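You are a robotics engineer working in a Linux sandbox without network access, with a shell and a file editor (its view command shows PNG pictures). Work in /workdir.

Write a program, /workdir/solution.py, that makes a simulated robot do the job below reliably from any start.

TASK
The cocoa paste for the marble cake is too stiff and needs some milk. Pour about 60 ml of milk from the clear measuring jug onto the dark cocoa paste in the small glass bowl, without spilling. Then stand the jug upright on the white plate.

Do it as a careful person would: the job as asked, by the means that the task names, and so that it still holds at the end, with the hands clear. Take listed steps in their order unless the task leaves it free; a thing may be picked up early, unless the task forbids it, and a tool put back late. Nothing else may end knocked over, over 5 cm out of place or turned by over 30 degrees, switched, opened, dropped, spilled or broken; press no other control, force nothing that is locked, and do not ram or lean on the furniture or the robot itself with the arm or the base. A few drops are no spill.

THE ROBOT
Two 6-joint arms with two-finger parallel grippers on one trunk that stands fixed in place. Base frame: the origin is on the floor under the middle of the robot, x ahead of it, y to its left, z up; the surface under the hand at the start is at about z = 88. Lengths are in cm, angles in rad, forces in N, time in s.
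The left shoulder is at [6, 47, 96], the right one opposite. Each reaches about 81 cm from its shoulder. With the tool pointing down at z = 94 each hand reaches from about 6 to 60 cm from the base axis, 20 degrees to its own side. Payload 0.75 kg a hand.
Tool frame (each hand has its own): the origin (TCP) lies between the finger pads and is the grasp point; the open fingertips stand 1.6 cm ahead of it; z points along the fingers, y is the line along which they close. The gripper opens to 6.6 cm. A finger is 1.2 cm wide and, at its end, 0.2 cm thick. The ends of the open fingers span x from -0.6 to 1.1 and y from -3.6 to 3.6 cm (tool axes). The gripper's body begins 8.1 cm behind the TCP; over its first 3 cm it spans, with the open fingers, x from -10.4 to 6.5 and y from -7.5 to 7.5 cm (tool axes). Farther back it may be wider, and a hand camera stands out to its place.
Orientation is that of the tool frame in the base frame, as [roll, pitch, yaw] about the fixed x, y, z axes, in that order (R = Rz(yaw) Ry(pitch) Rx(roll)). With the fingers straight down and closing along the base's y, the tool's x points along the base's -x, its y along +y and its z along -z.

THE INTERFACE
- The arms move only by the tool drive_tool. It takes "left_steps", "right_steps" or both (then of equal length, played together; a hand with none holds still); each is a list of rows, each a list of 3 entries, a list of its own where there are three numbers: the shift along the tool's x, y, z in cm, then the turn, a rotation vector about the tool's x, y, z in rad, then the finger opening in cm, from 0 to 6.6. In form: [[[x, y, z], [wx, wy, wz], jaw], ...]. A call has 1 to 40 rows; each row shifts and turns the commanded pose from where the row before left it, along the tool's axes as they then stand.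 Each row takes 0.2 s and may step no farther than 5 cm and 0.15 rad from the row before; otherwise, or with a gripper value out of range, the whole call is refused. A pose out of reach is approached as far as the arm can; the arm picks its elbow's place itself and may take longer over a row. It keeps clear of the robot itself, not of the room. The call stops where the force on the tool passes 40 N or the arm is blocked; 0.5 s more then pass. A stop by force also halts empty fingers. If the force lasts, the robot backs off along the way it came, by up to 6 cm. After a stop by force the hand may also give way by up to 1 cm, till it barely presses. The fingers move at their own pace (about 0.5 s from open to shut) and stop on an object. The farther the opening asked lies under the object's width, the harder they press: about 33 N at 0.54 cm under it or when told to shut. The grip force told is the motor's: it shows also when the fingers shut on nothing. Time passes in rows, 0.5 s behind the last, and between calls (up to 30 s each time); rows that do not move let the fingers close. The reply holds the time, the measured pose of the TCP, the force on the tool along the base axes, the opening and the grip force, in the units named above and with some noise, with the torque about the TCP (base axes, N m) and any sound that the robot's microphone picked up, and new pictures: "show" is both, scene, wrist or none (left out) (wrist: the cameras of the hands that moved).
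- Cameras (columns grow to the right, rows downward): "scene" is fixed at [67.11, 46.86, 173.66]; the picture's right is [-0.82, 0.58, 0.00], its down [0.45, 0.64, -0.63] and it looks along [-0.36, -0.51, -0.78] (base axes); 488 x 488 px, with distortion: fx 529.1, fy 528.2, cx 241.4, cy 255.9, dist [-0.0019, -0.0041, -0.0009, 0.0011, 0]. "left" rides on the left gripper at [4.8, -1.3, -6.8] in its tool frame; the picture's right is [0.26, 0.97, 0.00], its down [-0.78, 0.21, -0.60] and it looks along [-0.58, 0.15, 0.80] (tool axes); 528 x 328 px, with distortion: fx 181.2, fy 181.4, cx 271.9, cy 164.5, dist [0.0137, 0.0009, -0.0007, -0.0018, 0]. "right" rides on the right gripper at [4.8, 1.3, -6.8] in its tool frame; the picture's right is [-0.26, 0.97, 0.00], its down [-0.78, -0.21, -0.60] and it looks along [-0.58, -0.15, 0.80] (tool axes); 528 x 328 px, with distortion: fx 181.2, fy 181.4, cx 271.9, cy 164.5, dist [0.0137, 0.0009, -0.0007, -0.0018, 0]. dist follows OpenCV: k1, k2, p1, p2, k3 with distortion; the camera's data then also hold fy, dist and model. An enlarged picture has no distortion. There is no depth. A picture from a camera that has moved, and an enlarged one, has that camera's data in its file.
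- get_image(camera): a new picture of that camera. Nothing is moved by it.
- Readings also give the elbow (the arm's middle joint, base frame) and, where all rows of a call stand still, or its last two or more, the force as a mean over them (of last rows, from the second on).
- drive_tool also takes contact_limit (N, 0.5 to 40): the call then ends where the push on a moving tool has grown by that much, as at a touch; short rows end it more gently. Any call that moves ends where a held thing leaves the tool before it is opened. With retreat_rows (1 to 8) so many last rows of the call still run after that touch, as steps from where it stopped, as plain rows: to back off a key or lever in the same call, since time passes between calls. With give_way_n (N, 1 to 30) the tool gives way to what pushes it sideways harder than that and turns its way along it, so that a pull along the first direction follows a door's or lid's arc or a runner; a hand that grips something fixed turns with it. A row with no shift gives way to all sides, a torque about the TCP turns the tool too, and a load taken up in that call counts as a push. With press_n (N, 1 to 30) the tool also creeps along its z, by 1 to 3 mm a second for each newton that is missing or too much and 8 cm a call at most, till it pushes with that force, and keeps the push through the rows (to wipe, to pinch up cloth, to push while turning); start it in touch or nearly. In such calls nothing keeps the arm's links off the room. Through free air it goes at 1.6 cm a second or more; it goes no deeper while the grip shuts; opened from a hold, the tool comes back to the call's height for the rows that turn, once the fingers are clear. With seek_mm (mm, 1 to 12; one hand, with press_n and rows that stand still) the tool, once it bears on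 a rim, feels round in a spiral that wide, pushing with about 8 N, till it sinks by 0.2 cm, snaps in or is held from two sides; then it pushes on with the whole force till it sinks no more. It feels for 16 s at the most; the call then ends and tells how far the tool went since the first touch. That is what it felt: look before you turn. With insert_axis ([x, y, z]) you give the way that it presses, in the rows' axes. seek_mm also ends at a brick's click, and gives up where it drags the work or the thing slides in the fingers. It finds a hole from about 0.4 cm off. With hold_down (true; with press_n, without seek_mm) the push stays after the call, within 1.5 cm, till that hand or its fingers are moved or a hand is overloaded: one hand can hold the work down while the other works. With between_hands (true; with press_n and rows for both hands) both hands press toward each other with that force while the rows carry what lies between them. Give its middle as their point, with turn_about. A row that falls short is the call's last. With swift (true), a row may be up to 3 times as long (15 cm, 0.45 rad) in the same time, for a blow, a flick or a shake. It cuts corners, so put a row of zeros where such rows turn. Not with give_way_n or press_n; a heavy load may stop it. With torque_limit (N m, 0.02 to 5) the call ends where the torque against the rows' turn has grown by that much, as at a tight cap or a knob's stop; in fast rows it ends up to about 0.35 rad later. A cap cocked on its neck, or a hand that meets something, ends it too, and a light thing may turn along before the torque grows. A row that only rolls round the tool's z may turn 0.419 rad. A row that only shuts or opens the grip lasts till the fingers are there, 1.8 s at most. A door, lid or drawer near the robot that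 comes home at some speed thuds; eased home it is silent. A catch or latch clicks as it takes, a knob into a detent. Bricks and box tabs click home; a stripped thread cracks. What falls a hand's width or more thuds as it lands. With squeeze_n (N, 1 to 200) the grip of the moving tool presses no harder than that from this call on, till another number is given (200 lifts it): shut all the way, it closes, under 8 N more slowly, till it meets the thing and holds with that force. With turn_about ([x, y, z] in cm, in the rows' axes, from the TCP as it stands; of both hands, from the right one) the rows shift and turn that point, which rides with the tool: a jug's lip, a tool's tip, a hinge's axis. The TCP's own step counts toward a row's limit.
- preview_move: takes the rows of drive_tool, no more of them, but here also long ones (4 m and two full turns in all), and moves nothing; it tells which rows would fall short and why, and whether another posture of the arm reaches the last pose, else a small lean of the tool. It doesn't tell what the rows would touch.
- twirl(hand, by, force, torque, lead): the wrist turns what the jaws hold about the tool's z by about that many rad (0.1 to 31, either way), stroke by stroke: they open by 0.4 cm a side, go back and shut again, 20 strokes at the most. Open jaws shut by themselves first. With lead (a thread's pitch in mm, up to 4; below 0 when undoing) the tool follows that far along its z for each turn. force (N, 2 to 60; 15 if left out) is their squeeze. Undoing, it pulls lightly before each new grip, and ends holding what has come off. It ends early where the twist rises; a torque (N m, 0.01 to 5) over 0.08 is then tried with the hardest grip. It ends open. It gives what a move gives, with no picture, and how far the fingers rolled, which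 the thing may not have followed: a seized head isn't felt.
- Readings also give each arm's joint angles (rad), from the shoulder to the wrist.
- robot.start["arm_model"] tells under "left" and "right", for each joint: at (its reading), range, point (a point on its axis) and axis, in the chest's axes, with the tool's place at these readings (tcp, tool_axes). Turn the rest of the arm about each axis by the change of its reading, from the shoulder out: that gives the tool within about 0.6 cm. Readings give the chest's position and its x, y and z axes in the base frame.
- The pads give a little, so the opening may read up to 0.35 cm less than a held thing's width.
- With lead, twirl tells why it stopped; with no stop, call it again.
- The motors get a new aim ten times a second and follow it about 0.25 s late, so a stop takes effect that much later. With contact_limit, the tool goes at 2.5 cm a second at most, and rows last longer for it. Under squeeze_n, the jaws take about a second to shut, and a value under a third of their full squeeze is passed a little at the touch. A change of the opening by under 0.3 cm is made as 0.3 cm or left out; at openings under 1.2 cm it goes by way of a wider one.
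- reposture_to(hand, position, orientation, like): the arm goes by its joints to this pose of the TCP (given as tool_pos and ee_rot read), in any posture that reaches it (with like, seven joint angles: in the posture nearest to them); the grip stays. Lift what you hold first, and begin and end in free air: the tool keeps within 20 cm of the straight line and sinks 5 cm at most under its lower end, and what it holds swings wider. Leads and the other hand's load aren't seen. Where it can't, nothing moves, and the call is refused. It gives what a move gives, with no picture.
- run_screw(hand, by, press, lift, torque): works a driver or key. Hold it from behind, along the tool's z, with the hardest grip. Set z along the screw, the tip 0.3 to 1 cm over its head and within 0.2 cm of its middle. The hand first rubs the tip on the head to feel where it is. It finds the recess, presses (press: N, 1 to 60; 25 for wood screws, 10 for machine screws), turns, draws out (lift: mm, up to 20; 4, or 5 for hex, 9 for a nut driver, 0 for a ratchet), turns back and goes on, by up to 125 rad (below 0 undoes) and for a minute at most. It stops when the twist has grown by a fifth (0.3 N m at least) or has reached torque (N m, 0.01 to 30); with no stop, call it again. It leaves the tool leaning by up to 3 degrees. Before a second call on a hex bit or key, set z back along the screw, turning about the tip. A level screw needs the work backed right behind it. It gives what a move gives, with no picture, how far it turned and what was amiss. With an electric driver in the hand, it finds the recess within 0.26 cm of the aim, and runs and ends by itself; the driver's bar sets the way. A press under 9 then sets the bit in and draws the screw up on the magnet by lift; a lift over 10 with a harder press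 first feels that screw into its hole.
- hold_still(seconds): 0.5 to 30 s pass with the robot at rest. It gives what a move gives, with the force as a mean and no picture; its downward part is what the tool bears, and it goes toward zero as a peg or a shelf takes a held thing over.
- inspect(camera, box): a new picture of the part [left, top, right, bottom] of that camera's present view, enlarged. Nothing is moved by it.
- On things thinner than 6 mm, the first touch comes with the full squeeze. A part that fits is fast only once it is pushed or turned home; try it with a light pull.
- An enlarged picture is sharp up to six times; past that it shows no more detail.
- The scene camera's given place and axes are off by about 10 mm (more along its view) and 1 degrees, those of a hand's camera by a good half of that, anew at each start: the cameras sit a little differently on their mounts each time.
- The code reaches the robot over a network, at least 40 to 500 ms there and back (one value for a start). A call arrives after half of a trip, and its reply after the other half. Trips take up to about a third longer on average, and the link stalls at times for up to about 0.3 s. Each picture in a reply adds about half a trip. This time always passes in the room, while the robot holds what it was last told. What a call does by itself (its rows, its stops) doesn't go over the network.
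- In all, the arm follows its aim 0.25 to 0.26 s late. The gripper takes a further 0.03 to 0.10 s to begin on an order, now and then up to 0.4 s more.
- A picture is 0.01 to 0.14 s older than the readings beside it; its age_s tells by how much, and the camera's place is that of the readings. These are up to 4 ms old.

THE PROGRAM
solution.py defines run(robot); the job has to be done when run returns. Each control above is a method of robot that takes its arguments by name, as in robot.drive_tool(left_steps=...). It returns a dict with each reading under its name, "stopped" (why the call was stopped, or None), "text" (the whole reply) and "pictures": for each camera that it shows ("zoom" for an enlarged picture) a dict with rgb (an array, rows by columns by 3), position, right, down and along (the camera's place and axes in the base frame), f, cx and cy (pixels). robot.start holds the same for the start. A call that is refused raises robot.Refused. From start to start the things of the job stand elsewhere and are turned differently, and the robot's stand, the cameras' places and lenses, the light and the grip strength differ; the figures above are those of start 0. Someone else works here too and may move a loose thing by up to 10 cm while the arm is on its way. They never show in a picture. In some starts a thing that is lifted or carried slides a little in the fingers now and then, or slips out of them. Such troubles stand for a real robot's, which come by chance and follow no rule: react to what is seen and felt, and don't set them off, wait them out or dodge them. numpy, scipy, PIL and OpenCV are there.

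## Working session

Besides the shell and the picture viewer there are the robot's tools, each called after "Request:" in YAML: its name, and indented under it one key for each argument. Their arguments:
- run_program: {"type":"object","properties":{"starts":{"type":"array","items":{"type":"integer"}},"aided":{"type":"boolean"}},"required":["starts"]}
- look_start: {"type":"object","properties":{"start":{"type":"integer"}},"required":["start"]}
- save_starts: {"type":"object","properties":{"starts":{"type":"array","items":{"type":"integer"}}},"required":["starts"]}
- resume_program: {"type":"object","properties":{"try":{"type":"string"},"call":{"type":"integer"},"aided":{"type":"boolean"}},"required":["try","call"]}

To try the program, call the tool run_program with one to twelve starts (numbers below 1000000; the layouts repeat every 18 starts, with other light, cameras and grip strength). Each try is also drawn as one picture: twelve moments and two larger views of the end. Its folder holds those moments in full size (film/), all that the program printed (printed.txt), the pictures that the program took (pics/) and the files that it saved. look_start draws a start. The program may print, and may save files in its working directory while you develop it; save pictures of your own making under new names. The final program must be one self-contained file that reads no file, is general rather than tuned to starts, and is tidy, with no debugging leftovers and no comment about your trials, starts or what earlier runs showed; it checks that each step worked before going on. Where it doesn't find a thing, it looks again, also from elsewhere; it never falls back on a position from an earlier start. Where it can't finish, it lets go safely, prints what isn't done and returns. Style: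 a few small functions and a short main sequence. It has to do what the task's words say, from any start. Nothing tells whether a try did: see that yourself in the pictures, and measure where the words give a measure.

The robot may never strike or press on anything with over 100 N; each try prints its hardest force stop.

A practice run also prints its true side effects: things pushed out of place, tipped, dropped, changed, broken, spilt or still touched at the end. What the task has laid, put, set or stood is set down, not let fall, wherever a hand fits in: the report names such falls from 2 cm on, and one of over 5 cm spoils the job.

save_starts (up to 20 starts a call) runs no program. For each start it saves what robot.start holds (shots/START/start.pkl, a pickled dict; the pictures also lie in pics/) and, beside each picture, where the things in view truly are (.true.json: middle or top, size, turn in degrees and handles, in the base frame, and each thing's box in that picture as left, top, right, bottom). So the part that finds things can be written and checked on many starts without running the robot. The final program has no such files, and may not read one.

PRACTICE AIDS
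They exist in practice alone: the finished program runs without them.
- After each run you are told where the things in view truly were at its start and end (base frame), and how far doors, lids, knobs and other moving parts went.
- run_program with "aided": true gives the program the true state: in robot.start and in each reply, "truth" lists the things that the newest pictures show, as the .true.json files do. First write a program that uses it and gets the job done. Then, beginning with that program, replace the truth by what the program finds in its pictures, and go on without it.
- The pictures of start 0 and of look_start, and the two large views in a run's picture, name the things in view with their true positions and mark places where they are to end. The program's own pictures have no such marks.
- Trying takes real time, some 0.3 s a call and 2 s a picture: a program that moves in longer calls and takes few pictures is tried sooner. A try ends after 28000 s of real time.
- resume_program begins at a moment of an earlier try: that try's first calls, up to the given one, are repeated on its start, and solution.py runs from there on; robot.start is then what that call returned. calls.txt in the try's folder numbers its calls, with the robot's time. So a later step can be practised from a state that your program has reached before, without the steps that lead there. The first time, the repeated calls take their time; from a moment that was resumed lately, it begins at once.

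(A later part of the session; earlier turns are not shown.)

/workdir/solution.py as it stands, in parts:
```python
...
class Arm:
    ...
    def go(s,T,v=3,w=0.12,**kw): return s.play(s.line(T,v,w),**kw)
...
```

View /workdir/m.png

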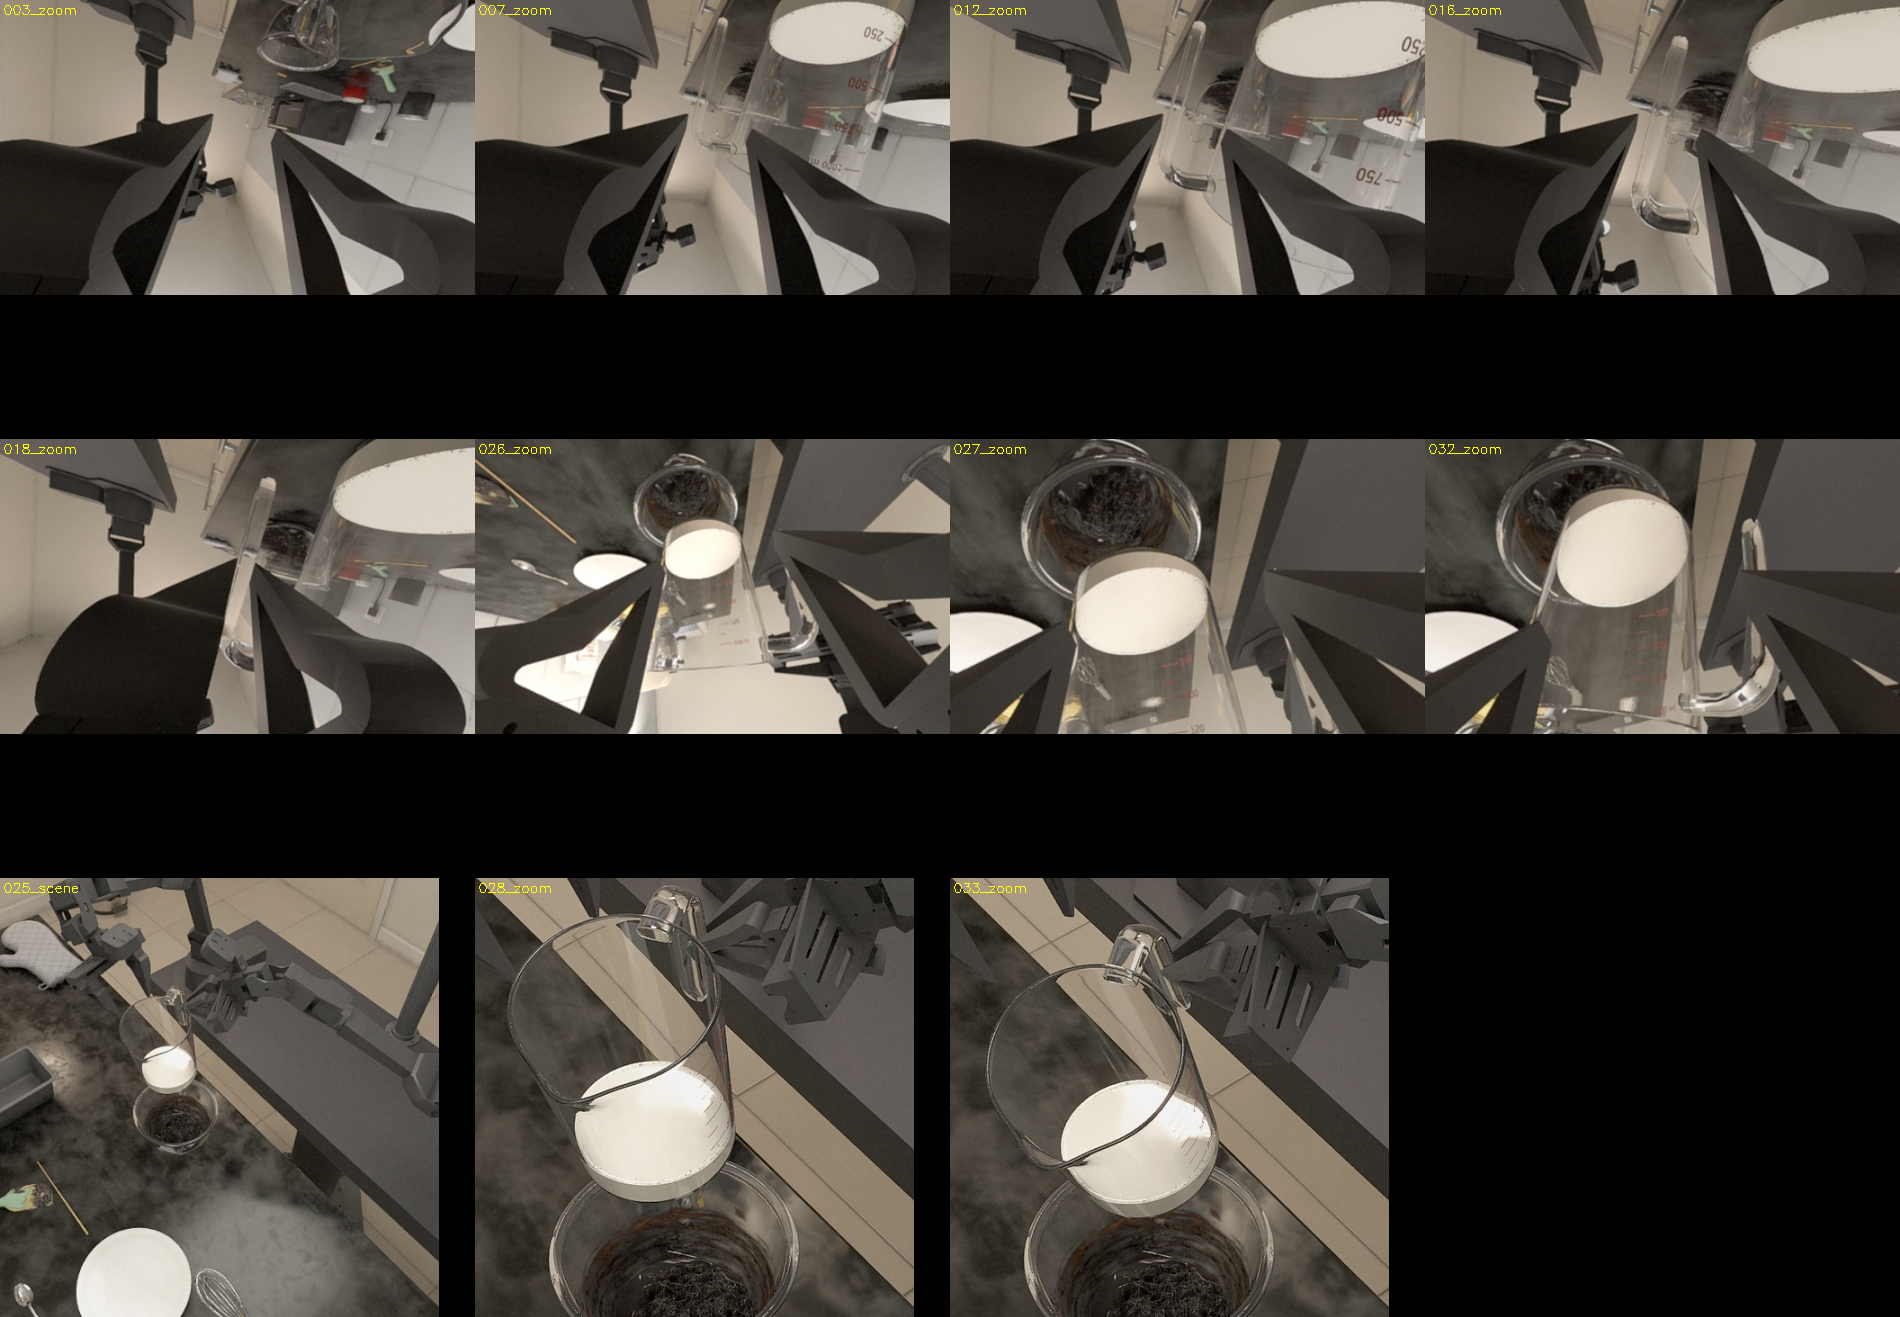

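```bash
cd /workdir
mkdir -p parts; cat > parts/p1_geo.py <<'E'
"""Pour 60 ml of milk from the measuring jug onto the cocoa paste, then stand the jug on the plate.

Lengths are in cm, angles in rad. A pose is a 4 x 4 matrix in the base frame. The jug's frame has its
origin under the middle of its base, z up its axis and x toward its handle.
"""
from collections import namedtuple
from itertools import product

import cv2
import numpy as np
from numpy import radians as rad
from numpy.linalg import inv, norm
from scipy.spatial.transform import Rotation

WANTED_ML = 60.0
TABLE = 88.0

SHOULDER = {"left": np.array([6.0, 47.0, 96.0]), "right": np.array([6.0, -47.0, 96.0])}
OTHER = {"left": "right", "right": "left"}
UPPER_ARM, FOREARM, HAND = 30.58, 30.0, 20.0
OPEN, NARROW = 6.6, 3.6

JUG_HEIGHT, JUG_RADIUS = 14.4, 5.87
LIP = np.array([-7.05, 0.0, JUG_HEIGHT])
GRIP_POINT = np.array([9.5, 0.0, 9.2])
GRIP_PITCH, BAR_SLANT = rad(25), rad(2)
BOWL_HEIGHT, BOWL_RADIUS = 9.0, 8.55
PLATE_HEIGHT, PLATE_RADIUS, PLATE_FLOOR = 1.9, 9.9, 0.6


class Trouble(Exception):
    """A step did not work."""


# ---------------------------------------------------------------- poses and kinematics

def pose(position=(0, 0, 0), rotation=np.eye(3)):
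    matrix = np.eye(4)
    matrix[:3, :3], matrix[:3, 3] = rotation, position
    return matrix


def about_y(angle):
    c, s = np.cos(angle), np.sin(angle)
    return np.array([[c, 0, s], [0, 1, 0], [-s, 0, c]])


def about_z(angle):
    c, s = np.cos(angle), np.sin(angle)
    return np.array([[c, -s, 0], [s, c, 0], [0, 0, 1]])


def turned(vector):
    return cv2.Rodrigues(np.array(vector, float))[0]


def turn_of(rotation):
    return Rotation.from_matrix(rotation).as_rotvec()


def apply(frame, points):
    return points @ frame[:3, :3].T + frame[:3, 3]


def raised(frame, height):
    return pose([0, 0, height]) @ frame


def bearing(vector):
    return np.arctan2(vector[1], vector[0])


def wrapped(angle):
    return (angle + np.pi) % (2 * np.pi) - np.pi


def aimed(azimuth, pitch):
    """The tool's axes when its fingers point along the azimuth, pitched down, and close level."""
    return about_z(azimuth) @ about_y(np.pi / 2 + pitch)


def standing(place, yaw, floor=TABLE):
    return pose([place[0], place[1], floor], about_z(yaw))


def wrist_of(hand, tool):
    return tool[:3, 3] - HAND * tool[:3, 2] - SHOULDER[hand]


def joints(hand, tool):
    """Waist, shoulder, elbow and the three wrist angles, with the wrist pitch positive."""
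    wrist = wrist_of(hand, tool)
    reach = np.clip(norm(wrist), 5, UPPER_ARM + FOREARM - 0.01)
    rise = np.arctan2(wrist[2], np.hypot(wrist[0], wrist[1]))
    upper = rise + np.arccos((reach ** 2 + UPPER_ARM ** 2 - FOREARM ** 2) / (2 * reach * UPPER_ARM))
    fore = rise - np.arccos((reach ** 2 - UPPER_ARM ** 2 + FOREARM ** 2) / (2 * reach * FOREARM))
    m = about_y(fore) @ about_z(-bearing(wrist)) @ tool[:3, :3] @ about_y(-np.pi / 2)
    return np.array([bearing(wrist), 1.373 - upper, 0.197 + upper - fore, np.arctan2(m[1, 0], -m[2, 0]),
                     np.arccos(np.clip(m[0, 0], -1, 1)), np.arctan2(m[0, 1], m[0, 2])])


def strain(hand, *tools):
    """How awkward the worst of these tool poses is for the arm; infinite where it should not go."""
    worst = 0.0
    for tool in tools:
        reach, q = norm(wrist_of(hand, tool)), joints(hand, tool)
        rolled = max(abs(q[3]), abs(q[5]))
        if not 20 < reach < 57.5 or not 0.2 < q[4] < 2.05 or rolled > 2.8 or q[1] < -1.5:
            return np.inf
        worst = max(worst, (max(0, reach - 49) / 7) ** 3 + 4 * max(0, 0.5 - q[4]) + max(0, q[4] - 1.6)
                    + max(0, rolled - 2.2))
    return worst


def line(start, end):
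    """A straight path from one pose to another, as a function of 0..1."""
    turn = turn_of(end[:3, :3] @ start[:3, :3].T)
    return lambda u: pose(start[:3, 3] + u * (end - start)[:3, 3], turned(u * turn) @ start[:3, :3])


def swing(hand, start, end):
    """A path round the shoulder on which the tool's height, heading, pitch and roll change evenly."""
    def polar(tool):
        wrist = wrist_of(hand, tool)
        heading = bearing(tool[:3, 1]) - np.pi / 2
        rest = Rotation.from_matrix(about_z(-heading) @ tool[:3, :3] @ about_y(-np.pi / 2)).as_euler("ZXY")
        return np.array([bearing(wrist), norm(wrist[:2]), tool[2, 3], wrapped(heading - bearing(wrist)), *rest[1:]])

    def path(u):
        azimuth, radius, height, heading, roll, pitch = (1 - u) * first + u * last
        axes = Rotation.from_euler("ZXY", [azimuth + heading, roll, pitch + np.pi / 2]).as_matrix()
        place = SHOULDER[hand] + radius * about_z(azimuth)[:, 0] + HAND * axes[:, 2]
        return pose([place[0], place[1], height], axes)

    first, last = polar(start), polar(end)
    return path


E
cat > parts/p2_plan.py <<'E'
# ---------------------------------------------------------------- planning

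Grip = namedtuple("Grip", "hand side")
GRIPS = [Grip(hand, side) for hand in SHOULDER for side in (1, -1)]
YAWS = rad(np.arange(-180, 180, 10))
STAND_OFF, CARRY_HEIGHT = 8.0, 16.0
HAND_HULL = np.array([*product((-5, 3), (-7.5, -3.7, 0, 3.7, 7.5), (-8.1, -11)),
                      *product((-10.4, 6.5), (-3.5, 0, 3.5), (-8.1, -11)),
                      *product((-4, 4), (-4, 0, 4), (-15, -19, -23)), *product((0,), (-3.6, 3.6), (1.6, -3))])
JUG_HULL = np.array([[radius * np.cos(a), radius * np.sin(a), z] for a in YAWS[::3]
                     for radius, z in ((5, 0), (5.5, 7), (6.3, JUG_HEIGHT))] + [[10, 0, 3], [10, 0, 13]])


def in_hand(side):
    """The tool in the jug's frame: it comes from the side and puts one finger through the handle."""
    return pose(GRIP_POINT, about_y(BAR_SLANT) @ aimed(side * np.pi / 2, GRIP_PITCH))


def backed(tool, distance):
    return tool @ pose([0, 0, -distance])


def parked(hand):
    return pose([28, SHOULDER[hand][1], 117], aimed(0, np.pi / 2))


def gap_to_bowl(points, bowl):
    """The least room between these points and the bowl, sideways or above it."""
    return np.maximum(norm(points[:, :2] - bowl[:2], axis=1) - BOWL_RADIUS, points[:, 2] - TABLE - BOWL_HEIGHT).min()


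def gap_between(these, those):
    return norm(these[:, None] - those, axis=2).min()


def standing_cost(grip, jug, bowl):
    """What it costs to take the jug from this pose, or to leave it there, in this grip."""
    tool = jug @ in_hand(grip.side)
    before = backed(tool, STAND_OFF)
    room = min(gap_to_bowl(apply(t, HAND_HULL), bowl) for t in (tool, backed(tool, STAND_OFF / 2), before))
    if room < 0.5:
        return np.inf
    far_side = max(0, -tool[0, 2] - 0.3)
    return (strain(grip.hand, tool, before, raised(tool, CARRY_HEIGHT), raised(before, CARRY_HEIGHT / 2))
            + 0.4 * max(0, 3.5 - room) + 3 * far_side)


def pouring(bowl, yaw, tilt):
    """The jug's pose over the bowl. It turns about its grip point and is higher while its base swings by."""
    lip = np.array([bowl[0], bowl[1], TABLE + BOWL_HEIGHT + 4]) + 0.5 * about_z(yaw)[:, 0]
    pivot = lip + about_z(yaw) @ about_y(-rad(75)) @ (GRIP_POINT - LIP)
    pivot[2] += np.interp(tilt, rad([25, 45, 56, 70]), [0, 2.5, 2.5, 0])
    return pose(pivot, about_z(yaw) @ about_y(-tilt)) @ pose(-GRIP_POINT)


def watching(hand, target, azimuth, elevation, distance):
    """The tool pose from which the hand's camera sees the target clear of its own fingers."""
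    axes = aimed(azimuth, elevation + rad(17))
    eye = target - distance * aimed(azimuth, elevation)[:, 2]
    return pose(eye - axes @ [4.8, 1.3 if hand == "right" else -1.3, -6.8], axes)


def watch_plan(grip, bowl, plate, yaw):
    """Cost and tool pose for the free hand to watch a pour from the side away from the holding hand."""
    hand = OTHER[grip.hand]
    jugs = [pouring(bowl, yaw, tilt) for tilt in rad([0, 40, 80])]
    busy = np.vstack([apply(jug, np.vstack([JUG_HULL, apply(in_hand(grip.side), HAND_HULL)])) for jug in jugs])
    milk = apply(jugs[-1], np.array([-3.0, 0, 7]))
    best = (np.inf, None)
    for aside, elevation, distance in product(rad([0, -15, 15, -30, 30]), rad([50, 42, 34]), (30, 35, 41)):
        azimuth = yaw - grip.side * np.pi / 2 + aside
        tool = watching(hand, milk, azimuth, elevation, distance)
        behind = milk + aimed(azimuth, elevation)[:, 2] * (milk[2] - TABLE) / np.sin(elevation)
        cost = (0.5 * strain(hand, tool) + 2 * aside ** 2 + 2 * (rad(50) - elevation) + (distance - 30) / 25
                + 0.15 * max(0, PLATE_RADIUS + 12 - norm(behind[:2] - plate[:2])))
        if cost < best[0] and gap_between(apply(tool, HAND_HULL), busy) > 7:
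            best = (cost, tool)
    return best


def pour_plan(grip, bowl, plate):
    """Cost, jug's yaw and the free hand's pose for the best pour in this grip."""
    best = (np.inf, None, None)
    for yaw in YAWS:
        tools = [pouring(bowl, yaw, tilt) @ in_hand(grip.side) for tilt in rad([0, 25, 50, 70, 85])]
        cost = 1.5 * strain(grip.hand, *tools)
        if cost < best[0] and np.abs(np.diff([joints(grip.hand, t) for t in tools], axis=0)).max() < 1.5:
            watch_cost, watch = watch_plan(grip, bowl, plate, yaw)
            if cost + watch_cost < best[0]:
                best = (cost + watch_cost, yaw, watch)
    return best


def plate_plan(grip, bowl, plate):
    """Cost and pose for the jug on the plate, with the hand on the robot's side of it."""
    jugs = [standing(plate, yaw, TABLE + PLATE_FLOOR) for yaw in YAWS if np.cos(yaw) < -0.3]
    return min(((standing_cost(grip, jug, bowl), jug) for jug in jugs), key=lambda plan: plan[0])


def resting_poses(home, bowl, plate):
    """Poses for setting the jug down to change grips: on the free table between its own place and the bowl."""
    way = (bowl[:2] - home[:2]) / norm(bowl[:2] - home[:2])
    places = [home[:2] + step * way for step in (0, 4, 8, 12, 16)]
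    places = places[:1] + [p for p in places[1:] if norm(p - bowl[:2]) > 19 and norm(p - plate[:2]) > 19]
    jugs = [standing(place, yaw) for place in places for yaw in YAWS]
    return [jug for jug in jugs if gap_to_bowl(apply(jug, JUG_HULL[-2:]), bowl) > 3]


class Routes:
    """The cheapest chains of grips that lead to the pour and on to the plate."""

    REGRIP = 2.0

    def __init__(self, home, bowl, plate, poured):
        self.bowl = bowl
        rests = resting_poses(home, bowl, plate)
        costs = {grip: np.array([standing_cost(grip, jug, bowl) for jug in rests]) for grip in GRIPS}
        self.change = {}
        for a, b in product(GRIPS, GRIPS):
            both = costs[a] + costs[b] + [0.03 * norm(jug[:2, 3] - home[:2]) + max(0, jug[0, 0]) for jug in rests]
            self.change[a, b] = (self.REGRIP + both.min(), rests[both.argmin()])
        self.to_go = self.chains({grip: plate_plan(grip, bowl, plate)[0] for grip in GRIPS})
        if not poured:
            self.to_go = self.chains({grip: pour_plan(grip, bowl, plate)[0] + self.to_go[grip][0] for grip in GRIPS})

    def chains(self, goal_costs):
        """For each grip: the cost to the goal and the next grip (None if it serves as it is)."""
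        best = {grip: (cost, None) for grip, cost in goal_costs.items()}
        for _, a, b in product(range(3), GRIPS, GRIPS):
            if self.change[a, b][0] + best[b][0] < best[a][0]:
                best[a] = (self.change[a, b][0] + best[b][0], b)
        return best

    def first_grip(self, jug):
        costs = [standing_cost(grip, jug, self.bowl) + self.to_go[grip][0] for grip in GRIPS]
        if min(costs) == np.inf:
            raise Trouble("no grip on the handle leads on from here")
        return GRIPS[np.argmin(costs)]

    def resting_pose(self, grip):
        """Where to set the jug down for the next grip; None if this grip serves."""
        following = self.to_go[grip][1]
        return following and self.change[grip, following][1]


E
cat > tplan.py <<'E'
import pickle,time,sys,numpy as np
exec(open('parts/p1_geo.py').read()+open('parts/p2_plan.py').read())
np.set_printoptions(precision=1,suppress=True)
def sim(J,B,P,verbose=True):
    home=J[:3,3].copy(); s=''; n=0; grip=None
    for poured in (False,True):
        R=Routes(home,B,P,poured)
        for k in range(6):
            if grip is None:
                grip=R.first_grip(J); n+=1; s+=' %s%+d(%.1f)'%(grip.hand[0],grip.side,standing_cost(grip,J,B))
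            rest=R.resting_pose(grip)
            if rest is None: break
            J=rest; s+=' >[%.0f,%.0f,%.0f](%.1f)'%(J[0,3],J[1,3],np.degrees(bearing(J[:3,0])),standing_cost(grip,J,B)); grip=None
        else: raise Trouble('loop')
        if not poured:
            c,yaw,w=pour_plan(grip,B,P); s+=' POUR(%.1f yaw %.0f d %.0f; watch d %.0f)'%(c,np.degrees(yaw),max(norm(wrist_of(grip.hand,pouring(B,yaw,t)@in_hand(grip.side))) for t in rad([0,50,80])),norm(wrist_of(OTHER[grip.hand],w)))
        else:
            c,j=plate_plan(grip,B,P); s+=' PLATE(%.1f yaw %.0f d %.0f)'%(c,np.degrees(bearing(j[:3,0])),norm(wrist_of(grip.hand,raised(j,16)@in_hand(grip.side))))
    return n,s
if __name__=='__main__':
  for i in range(18):
    T=pickle.load(open(f'data/z{i}.pkl','rb'))['truth']; t=T['measuring jug']; y=rad(t['yaw'])
    J=standing(np.array(t['centre'])-1.4*about_z(y)[:,0],y); t0=time.time()
    try: print(i,*sim(J,np.array(T['small glass bowl']['centre']),np.array(T['side plate']['centre'])),'%.1fs'%(time.time()-t0))
    except Trouble as e: print(i,'FAIL',e)
E
python3 tplan.py
```

```text
0 FAIL no grip on the handle leads on from here
1 3  l-1(0.0) >[40,1,120](0.8) r-1(0.8) POUR(1.0 yaw 170 d 37; watch d 55) >[40,1,170](1.6) l+1(0.0) PLATE(1.4 yaw -150 d 57) 0.3s
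2 FAIL no grip on the handle leads on from here
3 FAIL no grip on the handle leads on from here
4 FAIL no grip on the handle leads on from here
5 FAIL no grip on the handle leads on from here
6 4  r+1(0.7) >[37,8,-100](1.1) l+1(0.2) >[37,8,-180](0.0) r-1(0.6) POUR(1.1 yaw 170 d 39; watch d 55) >[37,8,-180](0.6) l+1(0.0) PLATE(1.4 yaw -150 d 57) 0.4s
7 2  r-1(0.3) POUR(1.1 yaw -180 d 46; watch d 55) >[33,13,-170](0.1) l+1(0.2) PLATE(1.4 yaw -150 d 57) 0.7s
8 1  l-1(0.1) POUR(2.5 yaw 30 d 54; watch d 56) PLATE(1.2 yaw 110 d 57) 0.5s
9 FAIL no grip on the handle leads on from here
10 3  l+1(0.0) >[34,13,-170](0.2) r-1(0.1) POUR(1.0 yaw 170 d 35; watch d 55) >[34,13,-170](0.1) l+1(0.2) PLATE(1.4 yaw -150 d 57) 0.5s
11 1  l+1(1.1) POUR(0.8 yaw -170 d 54; watch d 53) PLATE(0.5 yaw -150 d 54) 0.3s
12 FAIL no grip on the handle leads on from here
13 FAIL no grip on the handle leads on from here
14 FAIL no grip on the handle leads on from here
15 4  r+1(1.1) >[37,6,-100](0.5) l+1(0.6) >[37,6,-180](0.0) r-1(0.8) POUR(1.0 yaw 170 d 38; watch d 55) >[37,6,-180](0.8) l+1(0.0) PLATE(1.4 yaw -150 d 57) 0.4s
16 1  l+1(0.0) POUR(2.0 yaw -170 d 56; watch d 49) PLATE(0.1 yaw -150 d 52) 0.5s
17 3  l-1(0.0) >[38,-3,110](0.5) r-1(0.6) POUR(1.5 yaw 170 d 39; watch d 56) >[37,9,-180](0.2) l+1(0.0) PLATE(1.4 yaw -150 d 57) 0.5s
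```

```bash
cd /workdir; cat > t2.py <<'E'
from tplan import *
for i in [0,2,4,14]:
    T=pickle.load(open(f'data/z{i}.pkl','rb'))['truth']; t=T['measuring jug']; y=rad(t['yaw'])
    c=np.array(t['centre'])-1.4*about_z(y)[:,0]; B=np.array(T['small glass bowl']['centre']);P=np.array(T['side plate']['centre'])
    print(i,c,t['yaw'],B,P)
    for g in GRIPS:
        print(g.hand[0],'%+d'%g.side,''.join('.' if not np.isfinite(v) else str(min(9,int(v*2))) for v in [standing_cost(g,standing(c,yy),B) for yy in YAWS]),'pour %.1f plate %.1f'%(pour_plan(g,B,P)[0],plate_plan(g,B,P)[0]))
g=GRIPS[1]
c=np.array([38.9,22.2]);
for yy in rad([60,80,100,120,140]):
    t=standing(c,yy)@in_hand(-1); print([ (round(norm(wrist_of('left',x))),joints('left',x)[[1,3,4,5]]) for x in (t,backed(t,8),raised(t,16))])
E
python3 t2.py
```

```text
0 [38.9 22.2 95.2] 83.0 [ 46.6 -14.2  92.5] [64. 16. 89.]
l +1 000..100000003...................100 pour inf plate 0.1
l -1 ................200000001..000000... pour inf plate 0.3
r +1 .................................... pour inf plate inf
r -1 .................................... pour 1.0 plate inf
2 [37.9 -5.4 95.2] -176.0 [ 51.4 -30.8  92.5] [64.  1. 89.]
l +1 01.201..........................2100 pour inf plate inf
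l -1 ...................201.2000003...... pour inf plate inf
r +1 ......0000001.322235................ pour inf plate inf
r -1 000125......................10001.20 pour inf plate inf
4 [35.9 16.6 95.2] 84.0 [38.8 -5.3 92.5] [64.  6. 89.]
l +1 001.10001.23....................2100 pour 0.4 plate 1.5
l -1 ...............410000001.1000000.... pour inf plate inf
r +1 ...........5........................ pour inf plate inf
r -1 34.................................. pour 0.5 plate inf
14 [45.  17.5 95.2] -174.0 [ 56.3 -18.   92.5] [69. 11. 89.]
l +1 0001.100000.....................2100 pour inf plate inf
l -1 ..................2000002.0000000... pour inf plate inf
r +1 .................................... pour inf plate inf
r -1 .................................... pour inf plate inf
[(25, array([-0.1, -2.6,  0.4,  2.7])), (21, array([-0.5, -1.9,  0.3,  2.1])), (35, array([-0.4, -0.6,  0.4,  0.6]))]
[(23, array([-0.2,  2.2,  0.5, -2.5])), (19, array([-0.6,  1.6,  0.6, -1.9])), (33, array([-0.5,  0.9,  0.5, -1. ]))]
[(25, array([-0.2,  1.6,  0.9, -2.3])), (24, array([-0.3,  1.3,  1.2, -2.1])), (34, array([-0.4,  1.1,  1.1, -1.5]))]
[(30, array([ 0. ,  1.2,  1.3, -2.3])), (32, array([-0. ,  1. ,  1.6, -2.3])), (38, array([-0.2,  1.1,  1.6, -1.8]))]
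[(36, array([ 0.2,  1. ,  1.6, -2.4])), (41, array([ 0.2,  0.9,  1.8, -2.4])), (44, array([-0. ,  1. ,  1.9, -2. ]))]
```

Request:
save_starts:
  starts: [18,19,20,21,22,23,24,25,26,27,28,29,30,31,32,33,34,35,36,37]

```text
shots/18: start.pkl, pics/000_scene.true.json, pics/000_right.true.json, pics/000_left.true.json
shots/19: start.pkl, pics/000_scene.true.json, pics/000_right.true.json, pics/000_left.true.json
shots/20: start.pkl, pics/000_scene.true.json, pics/000_right.true.json, pics/000_left.true.json
shots/21: start.pkl, pics/000_scene.true.json, pics/000_right.true.json, pics/000_left.true.json
shots/22: start.pkl, pics/000_scene.true.json, pics/000_right.true.json, pics/000_left.true.json
shots/23: start.pkl, pics/000_scene.true.json, pics/000_right.true.json, pics/000_left.true.json
shots/24: start.pkl, pics/000_scene.true.json, pics/000_right.true.json, pics/000_left.true.json
shots/25: start.pkl, pics/000_scene.true.json, pics/000_right.true.json, pics/000_left.true.json
shots/26: start.pkl, pics/000_scene.true.json, pics/000_right.true.json, pics/000_left.true.json
shots/27: start.pkl, pics/000_scene.true.json, pics/000_right.true.json, pics/000_left.true.json
shots/28: start.pkl, pics/000_scene.true.json, pics/000_right.true.json, pics/000_left.true.json
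shots/29: start.pkl, pics/000_scene.true.json, pics/000_right.true.json, pics/000_left.true.json
shots/30: start.pkl, pics/000_scene.true.json, pics/000_right.true.json, pics/000_left.true.json
shots/31: start.pkl, pics/000_scene.true.json, pics/000_right.true.json, pics/000_left.true.json
shots/32: start.pkl, pics/000_scene.true.json, pics/000_right.true.json, pics/000_left.true.json
shots/33: start.pkl, pics/000_scene.true.json, pics/000_right.true.json, pics/000_left.true.json
shots/34: start.pkl, pics/000_scene.true.json, pics/000_right.true.json, pics/000_left.true.json
shots/35: start.pkl, pics/000_scene.true.json, pics/000_right.true.json, pics/000_left.true.json
shots/36: start.pkl, pics/000_scene.true.json, pics/000_right.true.json, pics/000_left.true.json
shots/37: start.pkl, pics/000_scene.true.json, pics/000_right.true.json, pics/000_left.true.json
```

Request:
save_starts:
  starts: [38,39,40,41,42,43,44,45,46,47,48,49,50,51,52,53,54,55,56,57]

```text
shots/38: start.pkl, pics/000_scene.true.json, pics/000_right.true.json, pics/000_left.true.json
shots/39: start.pkl, pics/000_scene.true.json, pics/000_right.true.json, pics/000_left.true.json
shots/40: start.pkl, pics/000_scene.true.json, pics/000_right.true.json, pics/000_left.true.json
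shots/41: start.pkl, pics/000_scene.true.json, pics/000_right.true.json, pics/000_left.true.json
shots/42: start.pkl, pics/000_scene.true.json, pics/000_right.true.json, pics/000_left.true.json
shots/43: start.pkl, pics/000_scene.true.json, pics/000_right.true.json, pics/000_left.true.json
shots/44: start.pkl, pics/000_scene.true.json, pics/000_right.true.json, pics/000_left.true.json
shots/45: start.pkl, pics/000_scene.true.json, pics/000_right.true.json, pics/000_left.true.json
shots/46: start.pkl, pics/000_scene.true.json, pics/000_right.true.json, pics/000_left.true.json
shots/47: start.pkl, pics/000_scene.true.json, pics/000_right.true.json, pics/000_left.true.json
shots/48: start.pkl, pics/000_scene.true.json, pics/000_right.true.json, pics/000_left.true.json
shots/49: start.pkl, pics/000_scene.true.json, pics/000_right.true.json, pics/000_left.true.json
shots/50: start.pkl, pics/000_scene.true.json, pics/000_right.true.json, pics/000_left.true.json
shots/51: start.pkl, pics/000_scene.true.json, pics/000_right.true.json, pics/000_left.true.json
shots/52: start.pkl, pics/000_scene.true.json, pics/000_right.true.json, pics/000_left.true.json
shots/53: start.pkl, pics/000_scene.true.json, pics/000_right.true.json, pics/000_left.true.json
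shots/54: start.pkl, pics/000_scene.true.json, pics/000_right.true.json, pics/000_left.true.json
shots/55: start.pkl, pics/000_scene.true.json, pics/000_right.true.json, pics/000_left.true.json
shots/56: start.pkl, pics/000_scene.true.json, pics/000_right.true.json, pics/000_left.true.json
shots/57: start.pkl, pics/000_scene.true.json, pics/000_right.true.json, pics/000_left.true.json
```

```bash
cd /workdir; python3 -c "
import pickle,json,numpy as np
for i in range(18,58):
    s=pickle.load(open(f'shots/{i}/start.pkl','rb')); p=s['pictures']['scene']
    t={t['name']:t for t in json.load(open(f'shots/{i}/pics/000_scene.true.json'))['things']}
    j=t['measuring jug']
    print(i,i%18,p['position'].round().astype(int),int(p['f']),j['centre'][:2],j['yaw'],t['small glass bowl']['centre'][:2],t['side plate']['centre'][:2],t['side plate'].get('box'))
"
```

```text
18 0 [ 76 -49 179] 575 [39.1, 23.6] 83.0 [46.6, -14.2] [64.0, 16.0] [333, 256, 441, 344]
19 1 [ 62  48 167] 563 [39.9, 2.5] 78.0 [35.6, -20.4] [64.0, 6.0] [36, 391, 178, 512]
20 2 [ 25  61 181] 678 [36.5, -5.5] -176.0 [51.4, -30.8] [64.0, 1.0] [30, 362, 154, 463]
21 3 [ 17  60 179] 677 [36.0, -6.7] -3.0 [49.5, -28.8] [64.0, 1.0] [1, 347, 126, 445]
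22 4 [ 12 -56 173] 509 [36.0, 18.0] 84.0 [38.8, -5.3] [64.0, 6.0] [302, 166, 391, 232]
23 5 [ 81 -40 173] 547 [37.3, 11.7] -173.0 [44.0, -9.8] [69.0, 11.0] [318, 309, 436, 412]
24 6 [ 74  35 172] 525 [37.2, 6.9] -75.0 [38.1, -19.5] [64.0, 6.0] [96, 403, 226, 512]
25 7 [ 69  42 173] 608 [31.4, 13.4] -176.0 [43.4, -16.3] [64.0, 6.0] [66, 380, 207, 512]
26 8 [ 94  27 170] 477 [38.6, 16.0] 110.0 [34.4, -10.6] [64.0, 11.0] [174, 362, 289, 474]
27 9 [ 72 -62 174] 488 [44.3, 11.1] 93.0 [42.7, -14.7] [64.0, 16.0] [345, 256, 435, 323]
28 10 [ 76  56 156] 510 [33.7, 11.8] -97.0 [32.7, -21.1] [64.0, 6.0] [51, 384, 186, 497]
29 11 [ 92 -15 179] 498 [40.3, 14.3] -98.0 [40.2, -6.8] [64.0, 11.0] [337, 354, 454, 467]
30 12 [ 66 -56 183] 553 [48.3, 9.7] 89.0 [42.9, -12.0] [69.0, 21.0] [351, 214, 448, 290]
31 13 [ 98 -19 176] 448 [31.9, 14.0] 73.0 [42.8, -9.6] [64.0, 16.0] [333, 322, 431, 413]
32 14 [101 -29 175] 455 [43.6, 17.4] -174.0 [56.3, -18.0] [69.0, 11.0] [331, 301, 429, 389]
33 15 [ 62  58 156] 511 [36.9, 4.9] -80.0 [37.0, -19.1] [64.0, 6.0] [41, 380, 173, 490]
34 16 [ 95 -41 172] 424 [35.2, 15.1] -115.0 [34.3, -14.3] [64.0, 16.0] [351, 306, 443, 380]
35 17 [ 60  36 177] 590 [38.1, 9.7] 22.0 [38.9, -21.7] [64.0, 6.0] [71, 402, 208, 512]
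36 0 [ 56  67 153] 489 [39.1, 23.6] 83.0 [46.6, -14.2] [64.0, 16.0] [35, 375, 169, 481]
37 1 [ 69  34 175] 542 [39.9, 2.5] 78.0 [35.6, -20.4] [64.0, 6.0] [92, 403, 225, 512]
38 2 [ 89 -53 170] 493 [36.5, -5.5] -176.0 [51.4, -30.8] [64.0, 1.0] [306, 288, 410, 373]
39 3 [ 86 -42 178] 500 [36.0, -6.7] -3.0 [49.5, -28.8] [64.0, 1.0] [295, 299, 400, 393]
40 4 [ 63  38 176] 532 [36.0, 18.0] 84.0 [38.8, -5.3] [64.0, 6.0] [58, 373, 183, 498]
41 5 [ -4 -70 204] 678 [37.2, 11.7] -173.0 [44.0, -9.8] [69.0, 11.0] [284, 161, 370, 224]
42 6 [ 62  55 159] 506 [37.2, 6.9] -75.0 [38.1, -19.5] [64.0, 6.0] [46, 380, 176, 493]
43 7 [ 23  59 155] 456 [31.4, 13.4] -176.0 [43.4, -16.3] [64.0, 6.0] [26, 320, 137, 400]
44 8 [ 74 -94 188] 678 [38.6, 16.0] 110.0 [34.4, -10.6] [64.0, 11.0] [346, 285, 446, 354]
45 9 [ 33 -64 157] 573 [44.3, 11.1] 92.0 [42.7, -14.7] [64.0, 16.0] [300, 224, 411, 292]
46 10 [ 66  56 162] 496 [33.7, 11.8] -97.0 [32.7, -21.1] [64.0, 6.0] [58, 368, 182, 477]
47 11 [ 84 -35 168] 629 [40.3, 14.2] -98.0 [40.2, -6.8] [64.0, 11.0] [304, 314, 445, 435]
48 12 [ 76 -76 161] 477 [48.3, 9.7] 89.0 [42.9, -12.0] [69.0, 21.0] [368, 260, 456, 314]
49 13 [ 99   8 169] 513 [31.9, 14.0] 73.0 [42.8, -9.6] [64.0, 16.0] [265, 345, 393, 467]
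50 14 [103  23 165] 517 [43.6, 17.4] -174.0 [56.3, -18.0] [69.0, 11.0] [209, 372, 341, 500]
51 15 [ 12  60 175] 486 [36.9, 4.9] -80.0 [37.0, -19.1] [64.0, 6.0] [70, 242, 160, 311]
52 16 [ 97  17 172] 461 [35.2, 15.1] -115.0 [34.3, -14.3] [64.0, 16.0] [242, 368, 353, 478]
53 17 [ 72  56 151] 505 [38.1, 9.7] 22.0 [38.9, -21.7] [64.0, 6.0] [47, 387, 191, 507]
54 0 [ 96 -42 170] 419 [39.1, 23.6] 83.0 [46.6, -14.2] [64.0, 16.0] [351, 301, 442, 373]
55 1 [ 45  52 166] 551 [39.9, 2.5] 78.0 [35.6, -20.4] [64.0, 6.0] [33, 375, 166, 492]
56 2 [ 96 -18 185] 490 [36.5, -5.5] -176.0 [51.4, -30.8] [64.0, 1.0] [237, 316, 334, 408]
57 3 [ 79 -63 163] 484 [36.0, -6.7] -3.0 [49.5, -28.8] [64.0, 1.0] [309, 285, 413, 365]
```

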